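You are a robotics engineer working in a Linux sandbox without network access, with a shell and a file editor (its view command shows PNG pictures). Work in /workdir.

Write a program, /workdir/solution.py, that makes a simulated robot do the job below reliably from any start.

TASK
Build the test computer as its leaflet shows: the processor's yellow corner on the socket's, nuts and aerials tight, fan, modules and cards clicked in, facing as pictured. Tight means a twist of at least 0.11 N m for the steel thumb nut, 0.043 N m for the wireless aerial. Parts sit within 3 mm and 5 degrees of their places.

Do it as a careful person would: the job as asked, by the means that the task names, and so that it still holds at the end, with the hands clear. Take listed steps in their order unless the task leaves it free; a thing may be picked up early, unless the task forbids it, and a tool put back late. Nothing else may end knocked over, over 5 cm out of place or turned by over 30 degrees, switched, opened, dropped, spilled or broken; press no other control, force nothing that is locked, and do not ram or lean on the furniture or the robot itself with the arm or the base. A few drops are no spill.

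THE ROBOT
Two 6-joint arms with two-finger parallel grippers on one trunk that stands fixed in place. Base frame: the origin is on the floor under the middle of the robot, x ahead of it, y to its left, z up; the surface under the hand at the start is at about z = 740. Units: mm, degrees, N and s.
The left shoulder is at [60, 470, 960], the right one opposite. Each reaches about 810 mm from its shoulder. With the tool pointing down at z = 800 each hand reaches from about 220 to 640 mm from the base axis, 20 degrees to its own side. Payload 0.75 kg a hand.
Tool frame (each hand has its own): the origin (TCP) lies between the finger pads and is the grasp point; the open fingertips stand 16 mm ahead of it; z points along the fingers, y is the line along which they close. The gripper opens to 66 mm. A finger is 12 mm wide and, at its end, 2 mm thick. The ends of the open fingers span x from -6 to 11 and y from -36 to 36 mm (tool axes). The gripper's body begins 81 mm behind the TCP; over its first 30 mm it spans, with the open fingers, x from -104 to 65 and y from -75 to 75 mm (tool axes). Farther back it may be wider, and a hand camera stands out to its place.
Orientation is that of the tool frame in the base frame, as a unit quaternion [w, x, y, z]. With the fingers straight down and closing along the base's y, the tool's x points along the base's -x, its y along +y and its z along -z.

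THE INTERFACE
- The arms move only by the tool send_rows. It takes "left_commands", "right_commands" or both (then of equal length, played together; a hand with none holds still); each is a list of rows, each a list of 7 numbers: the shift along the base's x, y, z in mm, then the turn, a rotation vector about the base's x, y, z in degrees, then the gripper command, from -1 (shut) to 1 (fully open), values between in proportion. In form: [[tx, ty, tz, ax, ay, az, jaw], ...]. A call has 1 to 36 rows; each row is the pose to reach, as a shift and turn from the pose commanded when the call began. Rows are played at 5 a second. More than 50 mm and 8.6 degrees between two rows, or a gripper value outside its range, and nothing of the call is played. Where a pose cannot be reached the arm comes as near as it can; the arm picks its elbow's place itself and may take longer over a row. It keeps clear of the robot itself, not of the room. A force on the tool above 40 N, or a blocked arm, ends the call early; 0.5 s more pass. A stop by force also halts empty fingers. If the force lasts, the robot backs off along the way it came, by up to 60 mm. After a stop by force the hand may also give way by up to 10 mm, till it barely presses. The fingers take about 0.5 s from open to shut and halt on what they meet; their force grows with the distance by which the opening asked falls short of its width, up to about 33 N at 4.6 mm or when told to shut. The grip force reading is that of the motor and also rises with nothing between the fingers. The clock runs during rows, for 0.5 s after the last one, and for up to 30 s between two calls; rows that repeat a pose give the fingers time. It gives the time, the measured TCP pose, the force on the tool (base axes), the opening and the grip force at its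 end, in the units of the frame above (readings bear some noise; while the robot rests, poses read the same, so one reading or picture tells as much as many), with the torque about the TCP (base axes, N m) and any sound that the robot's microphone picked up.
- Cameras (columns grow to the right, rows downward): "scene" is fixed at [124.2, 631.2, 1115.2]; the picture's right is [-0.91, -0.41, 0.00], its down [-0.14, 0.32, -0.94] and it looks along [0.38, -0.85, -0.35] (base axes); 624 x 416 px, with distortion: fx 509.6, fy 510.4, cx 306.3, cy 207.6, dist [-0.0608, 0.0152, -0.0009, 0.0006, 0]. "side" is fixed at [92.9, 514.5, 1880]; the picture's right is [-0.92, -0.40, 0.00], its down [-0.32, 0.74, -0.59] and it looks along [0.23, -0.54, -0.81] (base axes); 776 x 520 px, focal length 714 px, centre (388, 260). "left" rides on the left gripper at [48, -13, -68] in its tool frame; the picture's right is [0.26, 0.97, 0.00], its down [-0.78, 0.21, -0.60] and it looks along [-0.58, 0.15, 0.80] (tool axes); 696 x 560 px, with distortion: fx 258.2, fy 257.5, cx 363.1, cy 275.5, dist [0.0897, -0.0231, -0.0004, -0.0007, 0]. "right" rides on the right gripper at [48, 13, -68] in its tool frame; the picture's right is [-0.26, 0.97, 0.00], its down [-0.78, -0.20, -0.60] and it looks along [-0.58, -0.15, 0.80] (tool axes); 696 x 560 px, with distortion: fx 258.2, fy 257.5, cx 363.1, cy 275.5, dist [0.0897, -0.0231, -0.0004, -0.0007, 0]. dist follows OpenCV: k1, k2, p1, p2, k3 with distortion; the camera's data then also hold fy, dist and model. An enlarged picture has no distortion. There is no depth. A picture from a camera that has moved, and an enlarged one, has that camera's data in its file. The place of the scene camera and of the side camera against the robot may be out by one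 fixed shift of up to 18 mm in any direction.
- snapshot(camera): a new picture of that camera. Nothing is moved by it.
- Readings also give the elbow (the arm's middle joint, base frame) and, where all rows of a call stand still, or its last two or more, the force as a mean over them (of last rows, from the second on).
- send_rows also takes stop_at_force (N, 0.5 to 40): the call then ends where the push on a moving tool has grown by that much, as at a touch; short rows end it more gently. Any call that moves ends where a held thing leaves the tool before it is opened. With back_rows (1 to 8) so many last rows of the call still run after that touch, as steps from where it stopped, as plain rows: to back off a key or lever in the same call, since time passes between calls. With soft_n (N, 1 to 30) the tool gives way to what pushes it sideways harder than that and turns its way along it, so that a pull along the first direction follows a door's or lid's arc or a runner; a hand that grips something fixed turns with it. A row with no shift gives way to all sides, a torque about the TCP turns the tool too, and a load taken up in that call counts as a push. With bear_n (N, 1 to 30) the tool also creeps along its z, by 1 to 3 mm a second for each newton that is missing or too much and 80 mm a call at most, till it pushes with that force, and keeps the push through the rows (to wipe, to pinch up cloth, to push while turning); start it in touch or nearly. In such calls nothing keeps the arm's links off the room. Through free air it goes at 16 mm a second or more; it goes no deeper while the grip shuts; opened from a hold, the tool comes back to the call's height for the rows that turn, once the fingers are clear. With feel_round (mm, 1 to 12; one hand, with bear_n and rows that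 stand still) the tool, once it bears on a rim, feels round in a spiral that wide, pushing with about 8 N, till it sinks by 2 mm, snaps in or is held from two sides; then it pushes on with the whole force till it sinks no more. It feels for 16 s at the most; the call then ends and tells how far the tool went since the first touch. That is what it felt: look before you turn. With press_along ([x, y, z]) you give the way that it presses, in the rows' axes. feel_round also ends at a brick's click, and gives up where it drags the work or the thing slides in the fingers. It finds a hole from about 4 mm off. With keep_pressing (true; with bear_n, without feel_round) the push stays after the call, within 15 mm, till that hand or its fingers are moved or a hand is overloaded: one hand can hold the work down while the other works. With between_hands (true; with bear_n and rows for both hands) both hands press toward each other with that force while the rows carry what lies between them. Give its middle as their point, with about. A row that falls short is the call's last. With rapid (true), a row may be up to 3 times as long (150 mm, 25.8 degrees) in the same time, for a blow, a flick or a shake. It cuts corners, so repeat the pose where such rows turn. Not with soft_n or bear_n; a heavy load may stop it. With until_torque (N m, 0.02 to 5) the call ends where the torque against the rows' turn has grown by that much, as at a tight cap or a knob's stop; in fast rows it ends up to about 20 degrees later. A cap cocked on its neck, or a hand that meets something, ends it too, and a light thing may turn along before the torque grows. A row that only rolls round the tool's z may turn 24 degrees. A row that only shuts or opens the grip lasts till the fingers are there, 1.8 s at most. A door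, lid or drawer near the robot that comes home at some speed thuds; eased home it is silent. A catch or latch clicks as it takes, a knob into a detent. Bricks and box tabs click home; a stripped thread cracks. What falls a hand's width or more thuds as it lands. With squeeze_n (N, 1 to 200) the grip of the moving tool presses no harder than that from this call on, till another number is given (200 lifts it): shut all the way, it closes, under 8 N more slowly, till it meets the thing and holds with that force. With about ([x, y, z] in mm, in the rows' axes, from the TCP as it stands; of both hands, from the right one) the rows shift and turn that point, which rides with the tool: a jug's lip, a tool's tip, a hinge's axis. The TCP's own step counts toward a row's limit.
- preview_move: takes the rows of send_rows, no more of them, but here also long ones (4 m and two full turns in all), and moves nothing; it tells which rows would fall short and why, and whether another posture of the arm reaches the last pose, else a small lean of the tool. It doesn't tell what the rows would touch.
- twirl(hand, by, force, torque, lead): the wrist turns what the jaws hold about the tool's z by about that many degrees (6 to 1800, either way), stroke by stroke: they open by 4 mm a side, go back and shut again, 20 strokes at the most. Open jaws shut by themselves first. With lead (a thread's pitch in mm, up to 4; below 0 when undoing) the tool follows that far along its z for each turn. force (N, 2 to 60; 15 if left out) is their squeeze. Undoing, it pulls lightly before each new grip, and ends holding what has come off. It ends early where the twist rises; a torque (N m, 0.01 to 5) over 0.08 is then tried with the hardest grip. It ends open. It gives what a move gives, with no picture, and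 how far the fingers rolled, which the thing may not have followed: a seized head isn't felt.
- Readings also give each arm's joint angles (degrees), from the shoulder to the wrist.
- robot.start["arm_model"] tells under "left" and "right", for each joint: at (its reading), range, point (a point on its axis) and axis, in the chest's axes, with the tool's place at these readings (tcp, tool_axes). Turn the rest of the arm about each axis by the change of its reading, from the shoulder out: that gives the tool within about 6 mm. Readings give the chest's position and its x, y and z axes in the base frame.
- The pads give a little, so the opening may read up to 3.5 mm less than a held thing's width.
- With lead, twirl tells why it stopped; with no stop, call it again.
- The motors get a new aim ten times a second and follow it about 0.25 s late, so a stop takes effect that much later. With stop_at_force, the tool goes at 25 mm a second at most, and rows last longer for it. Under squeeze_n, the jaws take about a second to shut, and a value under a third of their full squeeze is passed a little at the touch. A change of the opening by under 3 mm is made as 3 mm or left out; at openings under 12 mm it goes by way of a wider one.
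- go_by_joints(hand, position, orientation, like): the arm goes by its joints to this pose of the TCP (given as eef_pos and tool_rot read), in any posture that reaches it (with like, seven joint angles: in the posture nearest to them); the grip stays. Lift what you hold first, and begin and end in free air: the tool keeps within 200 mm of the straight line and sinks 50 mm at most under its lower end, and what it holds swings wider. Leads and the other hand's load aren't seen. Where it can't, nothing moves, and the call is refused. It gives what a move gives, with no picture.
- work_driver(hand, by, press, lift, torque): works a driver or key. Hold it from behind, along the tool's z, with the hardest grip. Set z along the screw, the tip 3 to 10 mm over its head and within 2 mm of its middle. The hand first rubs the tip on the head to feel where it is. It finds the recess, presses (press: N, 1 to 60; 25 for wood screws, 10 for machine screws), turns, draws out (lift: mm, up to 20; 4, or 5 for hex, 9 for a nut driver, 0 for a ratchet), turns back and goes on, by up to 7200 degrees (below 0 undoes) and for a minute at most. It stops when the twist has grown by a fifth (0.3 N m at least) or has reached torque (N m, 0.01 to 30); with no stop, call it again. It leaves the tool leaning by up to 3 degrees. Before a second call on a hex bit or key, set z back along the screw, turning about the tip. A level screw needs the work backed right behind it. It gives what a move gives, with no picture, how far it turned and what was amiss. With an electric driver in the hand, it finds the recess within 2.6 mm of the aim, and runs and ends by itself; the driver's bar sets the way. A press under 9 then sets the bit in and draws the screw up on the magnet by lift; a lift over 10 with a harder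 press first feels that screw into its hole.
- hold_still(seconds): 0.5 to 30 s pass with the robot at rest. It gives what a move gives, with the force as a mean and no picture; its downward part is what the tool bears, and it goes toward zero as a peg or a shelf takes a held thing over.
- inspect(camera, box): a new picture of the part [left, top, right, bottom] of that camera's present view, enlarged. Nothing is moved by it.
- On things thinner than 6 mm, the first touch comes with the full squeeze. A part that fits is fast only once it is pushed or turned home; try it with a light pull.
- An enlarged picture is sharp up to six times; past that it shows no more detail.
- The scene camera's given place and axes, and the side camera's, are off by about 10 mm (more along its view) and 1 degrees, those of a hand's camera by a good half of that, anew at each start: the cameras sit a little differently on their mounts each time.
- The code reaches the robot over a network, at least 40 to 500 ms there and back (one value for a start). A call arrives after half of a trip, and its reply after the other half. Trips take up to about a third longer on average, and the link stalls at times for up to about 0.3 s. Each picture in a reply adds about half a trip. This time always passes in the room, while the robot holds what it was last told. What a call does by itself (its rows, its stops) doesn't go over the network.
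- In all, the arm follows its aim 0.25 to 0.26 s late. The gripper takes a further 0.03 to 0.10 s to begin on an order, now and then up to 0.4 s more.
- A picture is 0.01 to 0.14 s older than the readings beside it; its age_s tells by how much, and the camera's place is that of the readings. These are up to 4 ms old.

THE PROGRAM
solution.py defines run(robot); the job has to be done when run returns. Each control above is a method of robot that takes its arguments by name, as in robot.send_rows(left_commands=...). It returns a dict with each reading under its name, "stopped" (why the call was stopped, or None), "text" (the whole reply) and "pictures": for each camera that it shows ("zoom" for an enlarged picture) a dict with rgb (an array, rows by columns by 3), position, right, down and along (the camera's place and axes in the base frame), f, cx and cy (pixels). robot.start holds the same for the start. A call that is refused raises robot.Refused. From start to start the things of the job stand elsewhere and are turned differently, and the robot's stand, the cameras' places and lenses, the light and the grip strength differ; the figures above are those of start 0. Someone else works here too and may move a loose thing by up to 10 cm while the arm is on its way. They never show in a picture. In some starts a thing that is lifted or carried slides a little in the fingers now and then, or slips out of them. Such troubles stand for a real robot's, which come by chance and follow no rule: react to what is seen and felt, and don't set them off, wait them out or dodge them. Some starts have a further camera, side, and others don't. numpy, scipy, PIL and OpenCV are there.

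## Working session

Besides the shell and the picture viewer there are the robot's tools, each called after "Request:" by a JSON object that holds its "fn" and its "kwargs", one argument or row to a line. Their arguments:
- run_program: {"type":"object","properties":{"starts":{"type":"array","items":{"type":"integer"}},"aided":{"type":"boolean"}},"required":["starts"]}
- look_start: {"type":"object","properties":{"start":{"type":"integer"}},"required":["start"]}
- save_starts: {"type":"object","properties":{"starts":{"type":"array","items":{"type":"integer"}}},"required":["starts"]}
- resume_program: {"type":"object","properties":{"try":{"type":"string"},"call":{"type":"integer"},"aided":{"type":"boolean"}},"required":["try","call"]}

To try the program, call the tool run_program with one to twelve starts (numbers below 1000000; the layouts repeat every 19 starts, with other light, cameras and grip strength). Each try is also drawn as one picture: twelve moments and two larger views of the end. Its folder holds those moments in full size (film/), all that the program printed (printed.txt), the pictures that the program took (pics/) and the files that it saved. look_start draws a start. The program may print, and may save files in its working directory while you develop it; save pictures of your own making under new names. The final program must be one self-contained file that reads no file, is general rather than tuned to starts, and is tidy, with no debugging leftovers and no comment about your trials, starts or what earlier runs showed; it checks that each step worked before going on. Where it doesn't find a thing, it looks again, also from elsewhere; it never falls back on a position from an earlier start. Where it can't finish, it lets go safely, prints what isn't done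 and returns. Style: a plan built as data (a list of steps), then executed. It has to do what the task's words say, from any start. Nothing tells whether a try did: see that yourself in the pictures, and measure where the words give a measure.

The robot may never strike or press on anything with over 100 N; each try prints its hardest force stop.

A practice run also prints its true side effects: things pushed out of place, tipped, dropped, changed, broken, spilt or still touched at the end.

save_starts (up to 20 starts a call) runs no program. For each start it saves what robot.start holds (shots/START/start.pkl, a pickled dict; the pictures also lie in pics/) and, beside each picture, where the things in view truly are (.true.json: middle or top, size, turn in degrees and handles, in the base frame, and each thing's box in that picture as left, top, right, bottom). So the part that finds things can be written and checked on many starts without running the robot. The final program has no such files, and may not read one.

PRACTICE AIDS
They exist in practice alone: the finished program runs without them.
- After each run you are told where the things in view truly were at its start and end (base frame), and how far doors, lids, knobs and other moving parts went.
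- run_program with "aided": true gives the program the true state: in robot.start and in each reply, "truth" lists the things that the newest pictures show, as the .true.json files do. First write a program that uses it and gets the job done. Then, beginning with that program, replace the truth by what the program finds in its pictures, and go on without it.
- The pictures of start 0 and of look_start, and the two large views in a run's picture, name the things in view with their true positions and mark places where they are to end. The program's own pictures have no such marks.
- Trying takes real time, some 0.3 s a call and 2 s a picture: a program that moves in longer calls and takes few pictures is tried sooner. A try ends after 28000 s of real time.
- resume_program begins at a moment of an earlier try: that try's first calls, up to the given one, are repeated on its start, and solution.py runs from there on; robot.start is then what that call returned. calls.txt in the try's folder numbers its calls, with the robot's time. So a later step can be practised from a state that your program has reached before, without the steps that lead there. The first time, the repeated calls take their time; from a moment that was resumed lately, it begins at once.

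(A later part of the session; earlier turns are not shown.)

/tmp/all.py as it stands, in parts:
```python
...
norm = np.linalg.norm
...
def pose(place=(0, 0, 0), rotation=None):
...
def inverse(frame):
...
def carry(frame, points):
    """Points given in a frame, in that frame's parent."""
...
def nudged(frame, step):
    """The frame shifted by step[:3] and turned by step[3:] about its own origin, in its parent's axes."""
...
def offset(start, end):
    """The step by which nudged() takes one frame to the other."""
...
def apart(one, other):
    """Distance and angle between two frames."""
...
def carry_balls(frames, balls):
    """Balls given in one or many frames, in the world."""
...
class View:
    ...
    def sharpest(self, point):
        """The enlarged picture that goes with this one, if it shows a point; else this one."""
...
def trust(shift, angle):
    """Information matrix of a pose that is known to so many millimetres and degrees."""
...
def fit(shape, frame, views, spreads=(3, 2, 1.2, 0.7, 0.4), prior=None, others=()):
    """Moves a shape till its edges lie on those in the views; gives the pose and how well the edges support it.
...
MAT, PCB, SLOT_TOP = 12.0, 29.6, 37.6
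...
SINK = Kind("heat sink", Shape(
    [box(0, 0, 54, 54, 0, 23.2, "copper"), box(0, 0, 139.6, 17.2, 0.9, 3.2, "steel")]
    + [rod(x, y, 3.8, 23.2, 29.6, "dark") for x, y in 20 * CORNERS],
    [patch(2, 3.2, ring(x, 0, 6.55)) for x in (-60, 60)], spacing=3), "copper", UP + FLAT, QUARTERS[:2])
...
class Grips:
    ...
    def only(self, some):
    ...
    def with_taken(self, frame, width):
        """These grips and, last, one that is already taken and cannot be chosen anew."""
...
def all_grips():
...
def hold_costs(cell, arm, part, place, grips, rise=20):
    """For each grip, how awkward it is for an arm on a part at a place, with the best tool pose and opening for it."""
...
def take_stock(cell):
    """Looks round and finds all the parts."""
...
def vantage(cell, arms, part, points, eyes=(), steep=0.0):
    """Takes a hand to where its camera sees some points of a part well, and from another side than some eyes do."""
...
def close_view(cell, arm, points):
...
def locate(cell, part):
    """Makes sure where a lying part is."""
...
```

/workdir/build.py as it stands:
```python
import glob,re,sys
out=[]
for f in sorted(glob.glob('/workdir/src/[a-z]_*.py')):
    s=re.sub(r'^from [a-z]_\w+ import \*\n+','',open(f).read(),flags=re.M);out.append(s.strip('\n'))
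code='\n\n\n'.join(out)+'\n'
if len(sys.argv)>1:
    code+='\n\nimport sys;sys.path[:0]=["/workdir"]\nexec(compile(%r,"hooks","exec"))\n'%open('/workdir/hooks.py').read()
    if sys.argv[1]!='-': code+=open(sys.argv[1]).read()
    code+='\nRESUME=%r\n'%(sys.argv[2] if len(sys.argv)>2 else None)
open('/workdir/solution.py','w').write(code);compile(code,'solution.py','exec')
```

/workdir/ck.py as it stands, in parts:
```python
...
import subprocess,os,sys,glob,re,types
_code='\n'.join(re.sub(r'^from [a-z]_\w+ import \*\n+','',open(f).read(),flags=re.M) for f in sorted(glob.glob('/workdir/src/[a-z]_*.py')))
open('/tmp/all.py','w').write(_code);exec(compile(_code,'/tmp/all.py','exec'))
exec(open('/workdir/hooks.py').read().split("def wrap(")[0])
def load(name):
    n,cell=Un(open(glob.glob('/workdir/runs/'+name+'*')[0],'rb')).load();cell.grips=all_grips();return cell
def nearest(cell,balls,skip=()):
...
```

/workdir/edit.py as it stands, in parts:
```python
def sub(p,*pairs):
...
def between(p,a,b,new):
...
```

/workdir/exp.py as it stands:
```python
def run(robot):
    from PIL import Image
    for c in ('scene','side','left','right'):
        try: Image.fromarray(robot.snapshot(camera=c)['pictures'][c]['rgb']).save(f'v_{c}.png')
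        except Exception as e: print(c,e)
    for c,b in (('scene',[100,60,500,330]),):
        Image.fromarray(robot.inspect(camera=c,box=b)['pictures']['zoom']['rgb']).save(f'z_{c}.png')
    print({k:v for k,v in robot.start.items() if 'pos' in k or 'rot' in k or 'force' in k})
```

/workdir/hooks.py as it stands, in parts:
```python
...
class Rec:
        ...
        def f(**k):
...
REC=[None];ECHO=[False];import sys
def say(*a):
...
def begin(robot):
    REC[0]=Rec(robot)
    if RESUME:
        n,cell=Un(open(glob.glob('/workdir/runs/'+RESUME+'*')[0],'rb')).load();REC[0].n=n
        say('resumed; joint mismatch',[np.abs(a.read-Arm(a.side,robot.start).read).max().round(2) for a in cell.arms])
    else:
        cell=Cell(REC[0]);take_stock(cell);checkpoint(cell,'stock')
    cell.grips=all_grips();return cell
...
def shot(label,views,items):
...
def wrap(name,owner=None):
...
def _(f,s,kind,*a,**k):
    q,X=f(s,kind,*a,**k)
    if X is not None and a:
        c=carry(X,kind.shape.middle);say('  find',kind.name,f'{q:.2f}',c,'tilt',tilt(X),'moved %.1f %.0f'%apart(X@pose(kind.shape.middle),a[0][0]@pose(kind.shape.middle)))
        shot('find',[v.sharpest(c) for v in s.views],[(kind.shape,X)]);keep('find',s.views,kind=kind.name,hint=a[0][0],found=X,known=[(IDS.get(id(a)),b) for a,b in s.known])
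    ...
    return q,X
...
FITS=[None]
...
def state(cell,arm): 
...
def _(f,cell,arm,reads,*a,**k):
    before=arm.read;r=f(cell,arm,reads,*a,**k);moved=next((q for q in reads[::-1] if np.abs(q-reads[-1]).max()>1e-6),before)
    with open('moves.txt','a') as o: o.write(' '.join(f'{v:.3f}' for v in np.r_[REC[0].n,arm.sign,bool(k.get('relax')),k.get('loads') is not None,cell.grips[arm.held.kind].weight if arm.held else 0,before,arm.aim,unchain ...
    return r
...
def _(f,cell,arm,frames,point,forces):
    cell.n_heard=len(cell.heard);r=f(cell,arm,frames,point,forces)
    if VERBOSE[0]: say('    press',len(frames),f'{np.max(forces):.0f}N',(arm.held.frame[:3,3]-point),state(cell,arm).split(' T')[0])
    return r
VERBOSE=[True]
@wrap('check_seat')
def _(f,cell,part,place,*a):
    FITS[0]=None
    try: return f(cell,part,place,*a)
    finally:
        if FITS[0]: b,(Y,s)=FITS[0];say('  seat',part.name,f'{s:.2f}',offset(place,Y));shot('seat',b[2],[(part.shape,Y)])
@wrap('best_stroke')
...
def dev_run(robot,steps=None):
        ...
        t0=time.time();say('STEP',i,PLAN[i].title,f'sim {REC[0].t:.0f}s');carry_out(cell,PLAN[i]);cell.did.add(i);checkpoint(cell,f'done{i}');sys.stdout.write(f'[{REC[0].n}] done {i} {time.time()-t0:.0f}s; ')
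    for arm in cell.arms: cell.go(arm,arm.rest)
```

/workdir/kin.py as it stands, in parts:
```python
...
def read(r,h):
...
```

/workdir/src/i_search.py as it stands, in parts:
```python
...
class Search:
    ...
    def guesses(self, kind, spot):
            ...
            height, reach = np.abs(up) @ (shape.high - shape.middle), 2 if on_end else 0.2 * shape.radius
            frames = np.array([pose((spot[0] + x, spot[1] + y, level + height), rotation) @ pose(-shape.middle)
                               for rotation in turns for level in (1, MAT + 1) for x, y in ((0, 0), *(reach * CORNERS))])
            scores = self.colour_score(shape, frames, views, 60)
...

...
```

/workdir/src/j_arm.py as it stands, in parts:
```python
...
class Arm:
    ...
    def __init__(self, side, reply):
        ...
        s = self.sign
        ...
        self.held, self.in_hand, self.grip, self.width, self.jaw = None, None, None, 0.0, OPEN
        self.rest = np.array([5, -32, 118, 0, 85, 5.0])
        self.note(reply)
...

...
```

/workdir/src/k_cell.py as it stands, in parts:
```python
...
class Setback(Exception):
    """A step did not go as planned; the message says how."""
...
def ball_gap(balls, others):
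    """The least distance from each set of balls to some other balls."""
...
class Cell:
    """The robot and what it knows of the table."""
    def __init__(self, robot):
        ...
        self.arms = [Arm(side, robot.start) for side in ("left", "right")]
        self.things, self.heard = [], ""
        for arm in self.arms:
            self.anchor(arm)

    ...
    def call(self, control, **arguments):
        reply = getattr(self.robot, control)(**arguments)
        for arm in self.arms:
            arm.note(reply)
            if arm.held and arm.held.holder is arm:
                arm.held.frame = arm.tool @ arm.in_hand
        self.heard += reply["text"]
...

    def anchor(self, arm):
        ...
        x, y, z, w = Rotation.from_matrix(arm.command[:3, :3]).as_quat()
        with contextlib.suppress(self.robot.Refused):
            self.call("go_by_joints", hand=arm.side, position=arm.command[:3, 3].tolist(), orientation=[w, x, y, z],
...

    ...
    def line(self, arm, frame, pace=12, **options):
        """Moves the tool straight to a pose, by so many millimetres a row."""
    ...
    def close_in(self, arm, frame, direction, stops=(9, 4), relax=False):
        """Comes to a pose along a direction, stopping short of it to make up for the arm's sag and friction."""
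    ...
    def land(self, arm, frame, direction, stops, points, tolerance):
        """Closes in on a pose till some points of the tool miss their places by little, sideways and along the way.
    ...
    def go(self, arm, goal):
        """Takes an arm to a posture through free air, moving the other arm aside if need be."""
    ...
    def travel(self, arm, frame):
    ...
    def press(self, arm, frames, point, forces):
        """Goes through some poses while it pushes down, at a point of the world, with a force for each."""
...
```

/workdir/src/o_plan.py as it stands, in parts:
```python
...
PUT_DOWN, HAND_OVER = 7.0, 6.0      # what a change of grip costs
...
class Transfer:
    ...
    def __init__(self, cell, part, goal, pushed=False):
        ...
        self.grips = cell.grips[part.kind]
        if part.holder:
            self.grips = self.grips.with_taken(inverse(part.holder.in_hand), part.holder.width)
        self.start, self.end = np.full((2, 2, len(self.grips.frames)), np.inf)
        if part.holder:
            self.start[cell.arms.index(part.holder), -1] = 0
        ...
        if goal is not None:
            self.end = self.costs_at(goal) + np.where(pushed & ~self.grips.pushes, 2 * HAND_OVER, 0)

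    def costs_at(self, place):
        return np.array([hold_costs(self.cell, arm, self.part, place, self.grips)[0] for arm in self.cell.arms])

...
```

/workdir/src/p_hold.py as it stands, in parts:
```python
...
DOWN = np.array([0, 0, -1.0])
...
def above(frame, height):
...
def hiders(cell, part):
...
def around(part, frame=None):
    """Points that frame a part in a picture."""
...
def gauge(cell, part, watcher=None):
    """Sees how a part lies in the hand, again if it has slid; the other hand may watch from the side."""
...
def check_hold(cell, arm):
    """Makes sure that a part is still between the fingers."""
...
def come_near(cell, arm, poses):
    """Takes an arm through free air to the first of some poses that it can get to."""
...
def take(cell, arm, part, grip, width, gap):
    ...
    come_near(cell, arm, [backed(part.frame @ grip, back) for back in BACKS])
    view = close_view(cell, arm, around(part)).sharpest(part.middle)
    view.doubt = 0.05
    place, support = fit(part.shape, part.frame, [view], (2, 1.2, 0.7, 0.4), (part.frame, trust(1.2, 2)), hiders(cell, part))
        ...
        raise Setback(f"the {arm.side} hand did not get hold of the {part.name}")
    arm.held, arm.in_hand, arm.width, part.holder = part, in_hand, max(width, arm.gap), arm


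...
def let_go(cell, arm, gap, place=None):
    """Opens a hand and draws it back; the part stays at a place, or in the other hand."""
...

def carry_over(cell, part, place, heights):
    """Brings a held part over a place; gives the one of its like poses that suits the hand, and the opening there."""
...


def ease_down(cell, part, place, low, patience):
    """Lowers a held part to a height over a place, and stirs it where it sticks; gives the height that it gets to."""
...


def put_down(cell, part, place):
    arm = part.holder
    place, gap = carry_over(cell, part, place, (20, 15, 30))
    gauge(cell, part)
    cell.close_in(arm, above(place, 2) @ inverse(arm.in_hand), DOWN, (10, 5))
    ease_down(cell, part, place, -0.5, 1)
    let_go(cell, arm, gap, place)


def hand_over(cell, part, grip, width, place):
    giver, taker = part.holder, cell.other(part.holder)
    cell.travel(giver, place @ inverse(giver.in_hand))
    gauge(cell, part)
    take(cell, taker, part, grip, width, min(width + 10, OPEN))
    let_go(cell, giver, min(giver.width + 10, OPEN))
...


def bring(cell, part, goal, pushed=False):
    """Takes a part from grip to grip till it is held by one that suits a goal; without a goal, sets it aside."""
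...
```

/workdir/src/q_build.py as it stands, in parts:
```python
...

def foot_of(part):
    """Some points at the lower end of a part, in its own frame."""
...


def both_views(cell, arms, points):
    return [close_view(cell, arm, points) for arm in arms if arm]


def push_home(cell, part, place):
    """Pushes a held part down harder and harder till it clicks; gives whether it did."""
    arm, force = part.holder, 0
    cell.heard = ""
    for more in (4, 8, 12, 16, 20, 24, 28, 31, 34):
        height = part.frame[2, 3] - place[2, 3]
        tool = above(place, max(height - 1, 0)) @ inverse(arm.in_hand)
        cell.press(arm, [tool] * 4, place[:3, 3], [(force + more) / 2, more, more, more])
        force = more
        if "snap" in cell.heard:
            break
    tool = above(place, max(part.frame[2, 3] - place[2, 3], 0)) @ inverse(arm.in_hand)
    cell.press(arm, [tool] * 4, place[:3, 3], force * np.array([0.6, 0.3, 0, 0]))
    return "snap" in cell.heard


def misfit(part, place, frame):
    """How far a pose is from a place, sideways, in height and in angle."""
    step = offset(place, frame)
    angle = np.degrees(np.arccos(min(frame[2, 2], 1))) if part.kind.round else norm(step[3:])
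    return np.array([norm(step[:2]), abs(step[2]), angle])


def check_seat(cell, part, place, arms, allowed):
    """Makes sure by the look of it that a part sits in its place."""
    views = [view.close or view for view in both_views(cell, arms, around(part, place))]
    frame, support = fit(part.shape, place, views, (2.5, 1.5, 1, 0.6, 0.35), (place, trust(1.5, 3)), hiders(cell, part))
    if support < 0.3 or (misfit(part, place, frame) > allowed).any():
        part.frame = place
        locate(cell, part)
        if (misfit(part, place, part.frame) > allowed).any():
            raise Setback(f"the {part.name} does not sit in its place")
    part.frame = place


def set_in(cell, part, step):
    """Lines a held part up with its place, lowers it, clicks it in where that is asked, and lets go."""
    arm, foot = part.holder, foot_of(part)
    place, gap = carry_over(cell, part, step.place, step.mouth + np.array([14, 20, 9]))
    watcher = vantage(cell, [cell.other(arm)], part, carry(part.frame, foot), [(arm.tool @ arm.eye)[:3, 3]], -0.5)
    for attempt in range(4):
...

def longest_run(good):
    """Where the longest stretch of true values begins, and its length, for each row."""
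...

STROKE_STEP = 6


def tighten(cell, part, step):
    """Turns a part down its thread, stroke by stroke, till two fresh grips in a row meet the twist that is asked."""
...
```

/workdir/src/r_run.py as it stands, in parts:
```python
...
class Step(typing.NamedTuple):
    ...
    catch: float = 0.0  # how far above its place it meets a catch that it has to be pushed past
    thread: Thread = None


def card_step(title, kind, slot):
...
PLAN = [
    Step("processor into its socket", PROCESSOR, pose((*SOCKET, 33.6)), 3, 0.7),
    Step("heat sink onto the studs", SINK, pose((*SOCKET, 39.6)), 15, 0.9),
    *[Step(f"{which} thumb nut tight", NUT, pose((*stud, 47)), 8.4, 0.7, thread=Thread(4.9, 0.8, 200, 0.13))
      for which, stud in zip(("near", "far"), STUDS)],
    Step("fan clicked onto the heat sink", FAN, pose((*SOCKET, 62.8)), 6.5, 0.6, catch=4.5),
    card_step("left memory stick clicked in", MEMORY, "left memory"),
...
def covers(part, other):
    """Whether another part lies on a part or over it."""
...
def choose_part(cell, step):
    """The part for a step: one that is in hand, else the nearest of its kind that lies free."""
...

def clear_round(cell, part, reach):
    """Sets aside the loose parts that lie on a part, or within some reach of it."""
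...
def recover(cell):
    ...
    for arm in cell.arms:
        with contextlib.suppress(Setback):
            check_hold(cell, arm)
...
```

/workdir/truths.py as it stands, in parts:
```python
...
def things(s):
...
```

```bash
cd /workdir && cat > /tmp/e4.py <<'E'
import sys;sys.path.insert(0,'/workdir')
from edit import *
between('q_build.py','def both_views','def longest_run','''def push_home(cell, part, place):
    """Pushes a held part down harder and harder till it clicks, or stands on a rim; gives whether it clicked."""
    arm, force, heights = part.holder, 0, []
    for more in (4, 8, 12, 16, 20, 24, 28, 32, 36):
        heights.append(part.frame[2, 3] - place[2, 3])
        if "snap" in cell.heard or (force >= 16 and heights[-1] > max(heights[1] - 0.5, 3)):
            break
        tool = above(place, max(heights[-1] - 1, 0)) @ inverse(arm.in_hand)
        cell.press(arm, [tool] * 4, place[:3, 3], [(force + more) / 2, more, more, more])
        force = more
    tool = above(place, max(part.frame[2, 3] - place[2, 3], 0)) @ inverse(arm.in_hand)
    cell.press(arm, [tool] * 4, place[:3, 3], force * np.array([0.6, 0.3, 0, 0]))
    return "snap" in cell.heard


def misfit(part, place, frame):
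    """How far a pose is from a place, sideways, in height and in angle."""
    step = offset(place, frame)
    angle = np.degrees(np.arccos(min(frame[2, 2], 1))) if part.kind.round else norm(step[3:])
    return np.array([norm(step[:2]), abs(step[2]), angle])


def seen_at(cell, part, place, arms):
    """The pose near a place at which the hands' cameras see a part, and how well its edges support that."""
    views = [close_view(cell, arm, around(part, place)) for arm in arms if arm]
    return fit(part.shape, place, [view.close or view for view in views], (2.5, 1.5, 1, 0.6, 0.35),
               (place, trust(1.5, 3)), hiders(cell, part))


def check_seat(cell, part, place, arms, allowed):
    """Makes sure by the look of it that a part sits in its place."""
    frame, support = seen_at(cell, part, place, arms)
    if support < 0.3 or (misfit(part, place, frame) > allowed).any():
        part.frame = place
        locate(cell, part)
        if (misfit(part, place, part.frame) > allowed).any():
            raise Setback(f"the {part.name} does not sit in its place")
    part.frame = place


def true_place(cell, step, arms):
    """A step's place, moved with the part that it lies on."""
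    for base in cell.things:
        if step.onto and base.kind is step.onto:
            step_aside = offset(base.frame, seen_at(cell, base, base.frame, arms)[0])
            return nudged(step.place, np.clip(step_aside * [1, 1, 0, 0, 0, 1], -1.3, 1.3))
    return step.place


def set_in(cell, part, step):
    """Lines a held part up with its place, lowers it, clicks it in where that is asked, and lets go."""
    arm, foot = part.holder, foot_of(part)
    carry_over(cell, part, step.place, step.mouth + np.array([14, 20, 9]))
    watcher = vantage(cell, [cell.other(arm)], part, carry(part.frame, foot), [(arm.tool @ arm.eye)[:3, 3]], -0.5)
    goal, cell.heard = true_place(cell, step, (arm, watcher)), ""
    for attempt in range(4):
        gauge(cell, part, watcher)
        place, gap = place_for_hand(cell, part, goal)
        cell.land(arm, above(place, step.mouth + 2.5) @ inverse(arm.in_hand), DOWN, (8, 4), carry(arm.in_hand, foot),
                  (step.play, 2))
        ease_down(cell, part, place, step.catch, 1 if step.catch and not attempt else 4)
        gauge(cell, part, watcher)
        aside, height, angle = misfit(part, place, part.frame)
        if (height < step.mouth + 1 and aside < 3.5 and angle < 6 and push_home(cell, part, place)
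                if step.catch else height < min(0.5 * step.mouth, 2)) or "snap" in cell.heard:
            let_go(cell, arm, gap, place)
            return check_seat(cell, part, place, (arm, watcher), (4, 3, 8) if step.catch else (2, 1.5, 3.5))
        cell.line(arm, above(arm.tool, step.mouth + 14 - height), 5, relax=True)
    arm.hold_failed = True
    raise Setback(f"the {part.name} does not go in")


''')
sub('q_build.py',('''STROKE_STEP = 6


''',''),('''def foot_of(part):''','''STROKE_STEP = 6     # degrees a row, in turning a part down its thread


def foot_of(part):'''))
between('p_hold.py','def carry_over','def ease_down','''def place_for_hand(cell, part, place):
    """The one of a place's like poses that suits the hand that holds a part, and the opening to let go with there."""
    arm = part.holder
    grips = cell.grips[part.kind].with_taken(inverse(arm.in_hand), arm.width).only([-1])
    costs, tools, gaps = hold_costs(cell, arm, part, place, grips)
    if not np.isfinite(costs[0]):
        raise Setback(f"the {part.name} has shifted in the {arm.side} hand")
    return tools[0] @ arm.in_hand, gaps[0]


def carry_over(cell, part, place, heights):
    """Brings a held part over a place."""
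    arm, place = part.holder, place_for_hand(cell, part, place)[0]
    come_near(cell, arm, [above(place, height) @ inverse(arm.in_hand) for height in heights])
    check_hold(cell, arm)


''')
between('p_hold.py','def put_down','def hand_over','''def put_down(cell, part, place):
    arm = part.holder
    carry_over(cell, part, place, (20, 15, 30))
    gauge(cell, part)
    place, gap = place_for_hand(cell, part, place)
    cell.close_in(arm, above(place, 2) @ inverse(arm.in_hand), DOWN, (10, 5))
    ease_down(cell, part, place, -5, 1)
    let_go(cell, arm, gap, place)


''')
sub('p_hold.py',('''    view = close_view(cell, arm, around(part)).sharpest(part.middle)
''','''    if part.holder:
        gauge(cell, part, arm)
    view = close_view(cell, arm, around(part)).sharpest(part.middle)
'''),
('''    arm.held, arm.in_hand, arm.width, part.holder = part, in_hand, max(width, arm.gap), arm
''','''    arm.held, arm.in_hand, arm.width, arm.hold_failed = part, in_hand, max(width, arm.gap), False
    part.holder = arm
'''),
('''    cell.travel(giver, place @ inverse(giver.in_hand))
    gauge(cell, part)
''','''    cell.travel(giver, place @ inverse(giver.in_hand))
    check_hold(cell, giver)
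'''))
sub('j_arm.py',("        self.rest = np.array","        self.hold_failed = False\n        self.rest = np.array"))
sub('o_plan.py',('''2 * HAND_OVER, 0)
''','''2 * HAND_OVER, 0)
        if part.holder and part.holder.hold_failed:
            self.end[:, -1] += 4 * PUT_DOWN
'''))
sub('k_cell.py',('''        reply = getattr(self.robot, control)(**arguments)
''','''        try:
            reply = getattr(self.robot, control)(**arguments)
        except self.robot.Refused as refusal:
            raise Setback(f"the robot has refused: {refusal}") from refusal
'''),("contextlib.suppress(self.robot.Refused)","contextlib.suppress(Setback)"),
('''        self.things, self.heard = [], ""
''','''        self.things, self.grips, self.heard = [], {}, ""
'''))
sub('i_search.py',('''            frames = np.array([pose((spot[0] + x''','''            levels = (PCB + 1, SLOT_TOP + 2, 19) if (np.abs(spot[:2]) < (120, 145)).all() else (1, MAT + 1)
            frames = np.array([pose((spot[0] + x'''),("for level in (1, MAT + 1) for x","for level in levels for x"))
sub('r_run.py',("    thread: Thread = None\n","    thread: Thread = None\n    onto: Kind = None   # the part that it lies on\n"),
 ("6.5, 0.6, catch=4.5)","6.5, 0.6, catch=2, onto=SINK)"))
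between('r_run.py','def clear_round',None,'''def clear_round(cell, part, place, reach):
    """Sets aside the loose parts that lie on a part, or within some reach of it or of its place."""
    for other in cell.things:
        if other.kind and other is not part and not other.fitted and other.frame is not None and part.frame is not None:
            balls = carry_balls(np.array([part.frame, place]), part.shape.balls)
            if covers(part, other) or ball_gap(balls, carry_balls(other.frame, other.shape.balls)).min() + 9 < reach:
                empty_hands(cell)
                bring(cell, other, None)


def empty_hands(cell):
    for arm in cell.arms:
        if arm.held:
            bring(cell, arm.held, None)


def carry_out(cell, step):
    """Does a step, and goes at it anew after each setback."""
    part, reach = None, -99
    for _ in range(10):
        try:
            for arm in cell.arms:
                check_hold(cell, arm)
            if not (part and part.fitted):
                part = choose_part(cell, step)
                if not part.holder:
                    empty_hands(cell)
                clear_round(cell, part, step.place, reach)
                bring(cell, part, step.place, step.catch > 0)
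                set_in(cell, part, step)
                part.fitted = True
            if step.thread:
                tighten(cell, part, step)
            return
        except (Setback, ValueError) as setback:
            print(f"{step.title}: {setback}")
            if isinstance(setback, NoRoom):
                reach = max(reach, 0) + 25
    raise Setback("a step has failed too often")


def withdraw(cell):
    """Puts down what the hands still hold and takes them away from the work."""
    for arm in cell.arms * 2:
        with contextlib.suppress(Setback):
            if arm.held:
                bring(cell, arm.held, None)
            cell.go(arm, arm.rest)


def run(robot):
    cell, done = Cell(robot), 0
    cell.grips = all_grips()
    try:
        take_stock(cell)
        for step in PLAN:
            carry_out(cell, step)
            done += 1
    except Setback as setback:
        print(f"Not done, as {setback}: " + ", ".join(step.title for step in PLAN[done:]))
    withdraw(cell)
''')
E
./py /tmp/e4.py; cat > /tmp/e5.py <<'E'
s=open('/workdir/hooks.py').read()
s=s.replace("""@wrap('check_seat')
def _(f,cell,part,place,*a):
    FITS[0]=None
    try: return f(cell,part,place,*a)
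    finally:
        if FITS[0]: b,(Y,s)=FITS[0];say('  seat',part.name,f'{s:.2f}',offset(place,Y));shot('seat',b[2],[(part.shape,Y)])""",
"""@wrap('seen_at')
def _(f,cell,part,place,*a):
    r=f(cell,part,place,*a);b,(Y,s)=FITS[0];say('  seat',part.name,f'{s:.2f}',offset(place,Y));shot('seat',b[2],[(part.shape,Y)]);return r
@wrap('follow_board',Cell)
def _(f,cell,A):
    r=f(cell,A)
    if r[0,3]: say('  board slid',offset(np.eye(4),A))
    return r
@wrap('weigh',Search)
def _(f,s,kind,*a):
    r=f(s,kind,*a);s.weighed=getattr(s,'weighed',[])+[r[0]];return r""")
s=s.replace("""'moved %.1f %.0f'%apart(X@pose(kind.shape.middle),a[0][0]@pose(kind.shape.middle)))""","""'moved %.1f %.0f'%apart(X@pose(kind.shape.middle),a[0][0]@pose(kind.shape.middle)),'twins',np.array(s.weighed[-len(kind.twins):]))""")
s=s.replace("""    cell.grips=all_grips();return cell""","""    for a in cell.arms: a.__dict__.setdefault('hold_failed',False)
    cell.things[0].fitted=True
    cell.grips=all_grips();return cell""")
s=s.replace("if VERBOSE[0]: say('    press',len(frames),f'{np.max(forces):.0f}N',(arm.held.frame[:3,3]-point),state(cell,arm).split(' T')[0])","if VERBOSE[0]: say('    press',len(frames),f'{np.max(forces):.0f}N',(arm.held.frame[:3,3]-point).round(1))")
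s=s.replace("""    for arm in cell.arms: cell.go(arm,arm.rest)""","""    withdraw(cell)""")
s=s.replace("""        cell=Cell(REC[0]);take_stock""","""        cell=Cell(REC[0]);cell.grips=all_grips();take_stock""")
s=s.replace("cell.grips[arm.held.kind].weight if arm.held else 0","cell.grips[arm.held.kind].weight if arm.held else 0")
open('/workdir/hooks.py','w').write(s)
s=open('/workdir/ck.py').read()
s=s.replace("cell.grips=all_grips();return cell","cell.grips=all_grips();[a.__dict__.setdefault('hold_failed',False) for a in cell.arms];return cell")
open('/workdir/ck.py','w').write(s)
E
./py /tmp/e5.py; echo 'def run(robot): dev_run(robot)' > exp.py; ./py build.py exp.py 033_start0/ck_0880
```

```text
(no output)
```

Request:
{"fn": "resume_program", "kwargs": {
  "try": "033_start0",
  "call": 880
}}

```text
start 0: the program crashed; ended at 1813 s after 104 calls; force stops 1, the hardest at 40 N; side effects: pc power is still touched; picture: runs/035_start0/film.png
truly, at the start (base frame, mm): processor middle [320.0, 80.0, 765.0], turned -90.0 degrees; copper heat sink middle [299.0, 169.0, 767.0], turned -71.0 degrees; steel thumb nut middle [542.0, 106.0, 759.0], turned -170.0 degrees; steel thumb nut middle [590.0, -116.0, 748.0], turned -131.0 degrees; cooler fan middle [400.0, 80.0, 759.0], turned -90.0 degrees; red memory stick middle [495.0, -305.0, 773.0], turned -90.0 degrees; red memory stick middle [495.0, -350.0, 773.0], turned -90.0 degrees; yellow power module middle [528.0, -475.0, 756.0], turned -90.0 degrees; orange drive module middle [450.0, -415.0, 778.0], turned -90.0 degrees; graphics card middle [334.0, -472.0, 760.0], turned 162.0 degrees; blue sound card middle [315.0, -372.0, 780.0], turned -90.0 degrees; wireless aerial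 middle [540.0, 200.0, 803.0], turned -90.0 degrees; wireless aerial middle [485.0, 145.0, 803.0], turned -90.0 degrees; test bench mainboard middle [440.0, -120.0, 774.0], turned -90.0 degrees; computer parts board middle [425.0, -120.0, 751.0], turned -90.0 degrees; test computer leaflet middle [751.0, -116.0, 873.0], turned -99.0 degrees
truly, at the end (base frame, mm): copper heat sink middle [476.0, -84.0, 794.0], turned -90.0 degrees; steel thumb nut middle [536.0, -84.0, 794.0], turned -107.0 degrees; steel thumb nut middle [416.0, -83.0, 794.0], turned -93.0 degrees; cooler fan middle [476.0, -84.0, 810.0], turned 178.0 degrees; red memory stick middle [476.0, -15.0, 792.0], turned 89.0 degrees; red memory stick middle [475.0, -152.0, 794.0], turned -90.0 degrees; yellow power module middle [497.0, -228.0, 784.0], turned 4.0 degrees; orange drive module middle [435.0, -203.0, 795.0], turned -89.0 degrees; graphics card middle [333.0, -477.0, 759.0], turned 163.0 degrees; blue sound card middle [315.0, -372.0, 780.0], turned -90.0 degrees; wireless aerial middle [540.0, 200.0, 803.0], turned -90.0 degrees; wireless aerial middle [485.0, 145.0, 803.0], turned -90.0 degrees; computer parts board middle [425.0, -120.0, 751.0], turned -90.0 degrees; test bench mainboard middle [440.0, -120.0, 774.0], turned -90.0 degrees; test computer leaflet middle [751.0, -116.0, 873.0], turned -99.0 degrees
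[933] done 7 60s; !! [983] yellow module clicked in: the right arm was stopped in row 4 (right hand): the force on the tool passed its limit at 40 N (the readings are from after the stop); the commanded pose is now the measured
!! [984] yellow module clicked in: no free way for the right arm
!! [984] yellow module clicked in: no free way for the right arm
!! [984] yellow module clicked in: no free way for the right arm
!! [984] yellow module clicked in: no free way for the right arm
!! [984] yellow module clicked in: no free way for the right arm
!! [984] yellow module clicked in: no free way for the right arm
!! [984] yellow module clicked in: no free way for the right arm
!! [984] yellow module clicked in: no free way for the right arm
!! [984] yellow module clicked in: no free way for the right arm
Traceback (most recent call last):
  File "solution.py", line 2546, in run
    def run(robot): dev_run(robot)
                    ~~~~~~~^^^^^^^
  File "hooks", line 140, in dev_run
  File "solution.py", line 2519, in carry_out
    raise Setback("a step has failed too often")
<run_path>.Setback: a step has failed too often
```

```bash
cd /workdir && cut -c1-170 runs/035_start0/log.txt | head -70; ./py sh.py 035_start0 933 9999
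```

```text
[880] resumed; joint mismatch [np.float64(0.65), np.float64(0.15)]
[880] STEP 7 orange module clicked in sim 0s
[886]   find orange module 0.39 [  10.14 -294.82   37.16] tilt 0.3 moved 0.4 1 twins [0.39 0.29]
[886]   plan orange module right set in 0.0s 0.0
[894]   land 4 calls [ 0.1   0.58 -0.07 -0.01  0.04  0.08]
[896]   shut right gap 7.9 force 33.3
[896]   take orange module right tilt 1 open 29 sup 0.70 refit [ 0.35  0.36  0.36 -0.01 -1.01 -0.76] gap 7.9/9.0 miss [ 0.61  0.2   0.04 -0.13 -0.07  0.2 ]
[899]   measure orange module sup 0.65 gap 7.9 change [-0.23  0.31 -0.29  1.41 -0.33  0.37] doubt [0.7]
[899]   plan orange module right set in 0.0s 0.0
[899]   set_in right tilt 1.4000000000000057
[905]   measure orange module sup 0.66 gap 7.8 change [-0.12  0.05  0.88 -0.27  1.39  0.35] doubt [0.15, 0.7]
[916]   land 11 calls [ 0.53 -0.38  0.15 -0.07 -0.17 -0.05]
[917]     press 3 0N [0.7 0.9 5.6]
[918]     press 3 0N [0.5 0.8 5.3]
[919]     press 3 2N [0.3 0.8 4.6]
[923]   measure orange module sup 0.67 gap 7.8 change [ 0.02  0.05 -0.06 -0.82  0.15  0.39] doubt [0.15, 0.7]
[924]     press 4 4N [0.2 1.  4. ]
[925]     press 4 8N [0.1 1.1 2.5]
[926]    >> send_rows heard: snap
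[926]     press 4 12N [-0.2  1.1 -0.8]
[927]     press 4 7N [-0.2  1.2 -0.9]
[933]   seat orange module 0.66 [-0.56  1.29 -0.02  0.06  0.    0.28]
[933] STEP 8 yellow module clicked in sim 1726s
[939]   find yellow module 0.57 [  88.19 -358.19   13.88] tilt 73.2 moved 4.2 5 twins [0.57 0.44]
[939]   plan yellow module right set in 0.0s 2.2
[952]   land 8 calls [ 0.7  -0.31  0.25 -0.06 -0.05 -0.04]
[954]   shut right gap 52.8 force 33.7
[954]   take yellow module right tilt 24 open 66 sup 0.69 refit [ 0.04  0.03 -0.31  0.72  0.29 -0.15] gap 52.8/54.0 miss [ 0.7  -0.21  0.45 -0.06 -0.05 -0.04]
[957]   measure yellow module sup 0.73 gap 52.8 change [-1.34  0.1   0.49 -0.44  2.43 -0.1 ] doubt [0.7]
[957]   plan yellow module right set in 0.0s 0.8
[957]   set_in right tilt 47.5
[963]   measure yellow module sup 0.63 gap 52.8 change [ 0.55  0.36  0.27  0.17 -0.73  0.07] doubt [0.15, 0.7]
[966]   land 3 calls [ 0.12  0.13  0.59  0.26 -0.08  0.02]
[967]     press 3 0N [-0.4  0.3  5.4]
[968]     press 3 0N [0.2 0.7 5.5]
[969]     press 3 2N [0.7 0.7 4.7]
[973]   measure yellow module sup 0.65 gap 52.8 change [-0.2  -0.25  0.25  0.09 -0.21  0.15] doubt [0.15, 0.7]
[974]     press 4 4N [0.3 0.6 4.5]
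[975]     press 4 8N [0.4 0.6 4.4]
[976]     press 4 12N [  1.2 -11.7   0.2]
[977]     press 4 16N [  0.6 -33.4 -23.4]
[978]     press 4 20N [  1.4 -34.6 -24.4]
[979]     press 4 24N [ -0.5 -36.  -25.6]
[980]     press 4 28N [ -0.6 -38.2 -27. ]
[981]     press 4 32N [ -1. -42. -32.]
[982]    >> send_rows stops so far: 1, the hardest at 40 N / stopped in row 4 (right hand): the force on the tool passed its limit at 40 N (the readings are from after th
[983]    >> go_by_joints stops so far: 1, the hardest at 40 N
!! yellow module clicked in: the right arm was stopped in row 4 (right hand): the force on the tool passed its limit at 40 N (the readings are from after the stop); the c
[983]   plan yellow module right set in 0.0s 0.9
[983]   set_in right tilt 48.5
[984]    >> send_rows stops so far: 1, the hardest at 40 N
!! yellow module clicked in: no free way for the right arm
[984]   plan yellow module right set in 0.0s 0.9
[984]   set_in right tilt 48.5
!! yellow module clicked in: no free way for the right arm
[984]   plan yellow module right set in 0.0s 0.9
[984]   set_in right tilt 48.5
!! yellow module clicked in: no free way for the right arm
[984]   plan yellow module right set in 0.0s 0.9
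[984]   set_in right tilt 48.5
!! yellow module clicked in: no free way for the right arm
[984]   plan yellow module right set in 0.0s 0.9
[984]   set_in right tilt 48.5
!! yellow module clicked in: no free way for the right arm
[984]   plan yellow module right set in 0.0s 0.9
[984]   set_in right tilt 48.5
!! yellow module clicked in: no free way for the right arm
[984]   plan yellow module right set in 0.0s 0.9
[984]   set_in right tilt 48.5
!! yellow module clicked in: no free way for the right arm
/workdir/runs/035_start0 12
```

View /tmp/a.png

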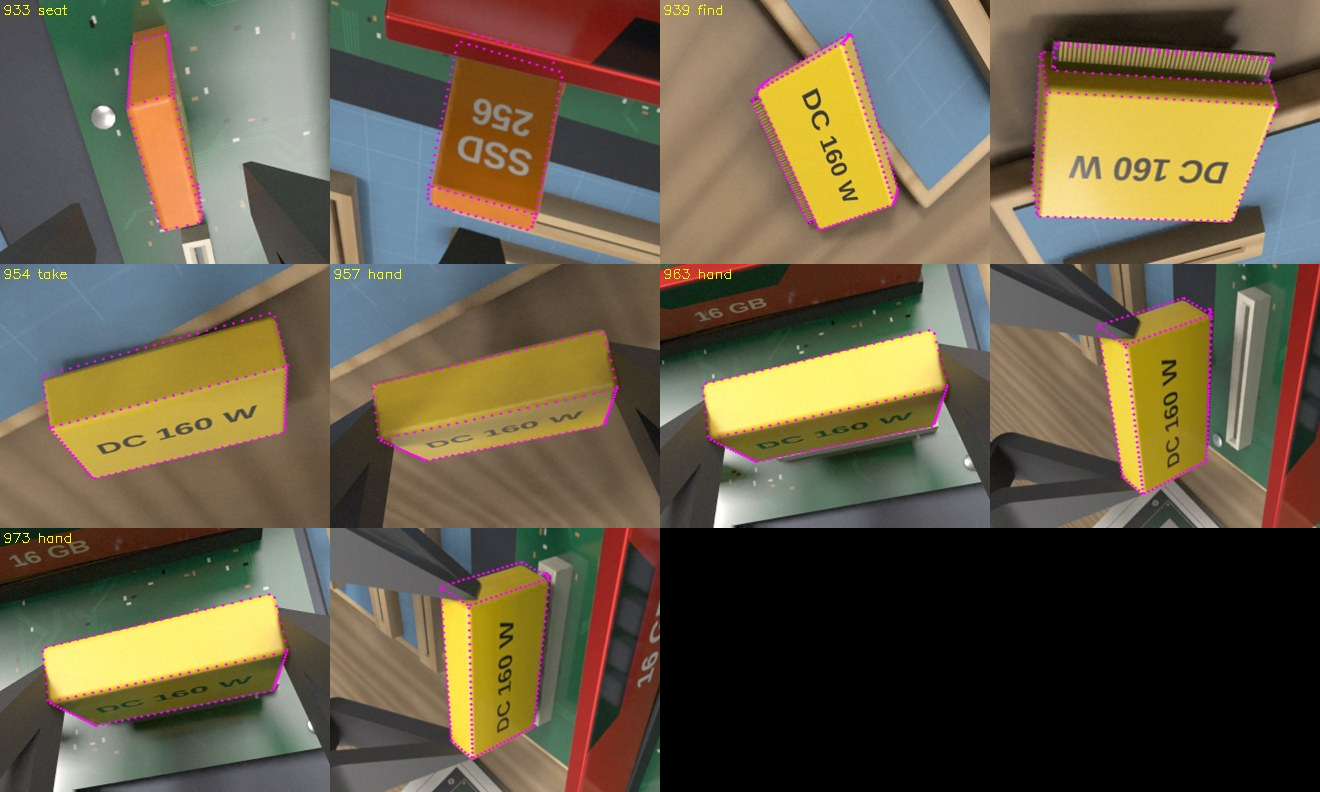

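```bash
cd /workdir && cat > exp.py <<'E'
def run(robot):
    import json
    for c in ('scene','side','left','right'):
        r=robot.snapshot(camera=c)
        print(c,[{k:v for k,v in t.items() if k!='box'} for t in r['truth'] if 'memory' in t['name']])
E
./py build.py exp.py
```

```text
(no output)
```

Request:
{"fn": "resume_program", "kwargs": {
  "try": "033_start0",
  "call": 880,
  "aided": true
}}

```text
start 0: the program ran to its end; ended at 1661 s after 4 calls; force stops 0; side effects: none; picture: runs/036_start0/film.png
truly, at the start (base frame, mm): processor middle [320.0, 80.0, 765.0], turned -90.0 degrees; copper heat sink middle [299.0, 169.0, 767.0], turned -71.0 degrees; steel thumb nut middle [542.0, 106.0, 759.0], turned -170.0 degrees; steel thumb nut middle [590.0, -116.0, 748.0], turned -131.0 degrees; cooler fan middle [400.0, 80.0, 759.0], turned -90.0 degrees; red memory stick middle [495.0, -305.0, 773.0], turned -90.0 degrees; red memory stick middle [495.0, -350.0, 773.0], turned -90.0 degrees; yellow power module middle [528.0, -475.0, 756.0], turned -90.0 degrees; orange drive module middle [450.0, -415.0, 778.0], turned -90.0 degrees; graphics card middle [334.0, -472.0, 760.0], turned 162.0 degrees; blue sound card middle [315.0, -372.0, 780.0], turned -90.0 degrees; wireless aerial middle [540.0, 200.0, 803.0], turned -90.0 degrees; wireless aerial middle [485.0, 145.0, 803.0], turned -90.0 degrees; test bench mainboard middle [440.0, -120.0, 774.0], turned -90.0 degrees; computer parts board middle [425.0, -120.0, 751.0], turned -90.0 degrees; test computer leaflet middle [751.0, -116.0, 873.0], turned -99.0 degrees
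truly, at the end (base frame, mm): copper heat sink middle [476.0, -84.0, 794.0], turned -90.0 degrees; steel thumb nut middle [536.0, -83.0, 794.0], turned -107.0 degrees; steel thumb nut middle [416.0, -83.0, 794.0], turned -93.0 degrees; cooler fan middle [476.0, -84.0, 810.0], turned 179.0 degrees; red memory stick middle [476.0, -15.0, 792.0], turned 90.0 degrees; red memory stick middle [476.0, -151.0, 794.0], turned -90.0 degrees; yellow power module middle [528.0, -478.0, 754.0], turned -90.0 degrees; orange drive module middle [450.0, -415.0, 778.0], turned -90.0 degrees; graphics card middle [334.0, -476.0, 759.0], turned 163.0 degrees; blue sound card middle [315.0, -372.0, 780.0], turned -90.0 degrees; wireless aerial middle [540.0, 200.0, 803.0], turned -90.0 degrees; wireless aerial middle [485.0, 145.0, 803.0], turned -90.0 degrees; test bench mainboard middle [440.0, -120.0, 774.0], turned -90.0 degrees; computer parts board middle [425.0, -120.0, 751.0], turned -90.0 degrees; test computer leaflet middle [751.0, -116.0, 873.0], turned -99.0 degrees; blue shorts middle [776.0, 278.0, 774.0], its own corners (two of the hem, then the upper outer ends) [[785.0, 327.0, 741.0], [666.0, 320.0, 741.0], [654.0, 212.0, 744.0], [803.0, 186.0, 743.0]], the middle of its top edge [698.0, 258.0, 741.0], 18% lying open
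scene [{'name': 'red memory stick', 'centre': [476.0, -15.0, 792.0], 'size': [7.0, 133.0, 36.0], 'yaw': 90.0, 'tilt': 2, 'foot_top_z': [772.0, 812.0]}, {'name': 'red memory stick', 'centre': [476.0, -151.0, 794.0], 'size': [7.0, 133.0, 36.0], 'yaw': -90.0, 'tilt': 3, 'foot_top_z': [772.0, 815.0]}]
side [{'name': 'red memory stick', 'centre': [476.0, -15.0, 792.0], 'size': [7.0, 133.0, 36.0], 'yaw': 90.0, 'tilt': 2, 'foot_top_z': [772.0, 812.0]}, {'name': 'red memory stick', 'centre': [476.0, -151.0, 794.0], 'size': [7.0, 133.0, 36.0], 'yaw': -90.0, 'tilt': 3, 'foot_top_z': [772.0, 815.0]}]
left [{'name': 'red memory stick', 'centre': [476.0, -15.0, 792.0], 'size': [7.0, 133.0, 36.0], 'yaw': 90.0, 'tilt': 2, 'foot_top_z': [772.0, 812.0]}, {'name': 'red memory stick', 'centre': [476.0, -151.0, 794.0], 'size': [7.0, 133.0, 36.0], 'yaw': -90.0, 'tilt': 3, 'foot_top_z': [772.0, 815.0]}]
right [{'name': 'red memory stick', 'centre': [476.0, -15.0, 792.0], 'size': [7.0, 133.0, 36.0], 'yaw': 90.0, 'tilt': 2, 'foot_top_z': [772.0, 812.0]}, {'name': 'red memory stick', 'centre': [476.0, -151.0, 794.0], 'size': [7.0, 133.0, 36.0], 'yaw': -90.0, 'tilt': 3, 'foot_top_z': [772.0, 815.0]}]
```

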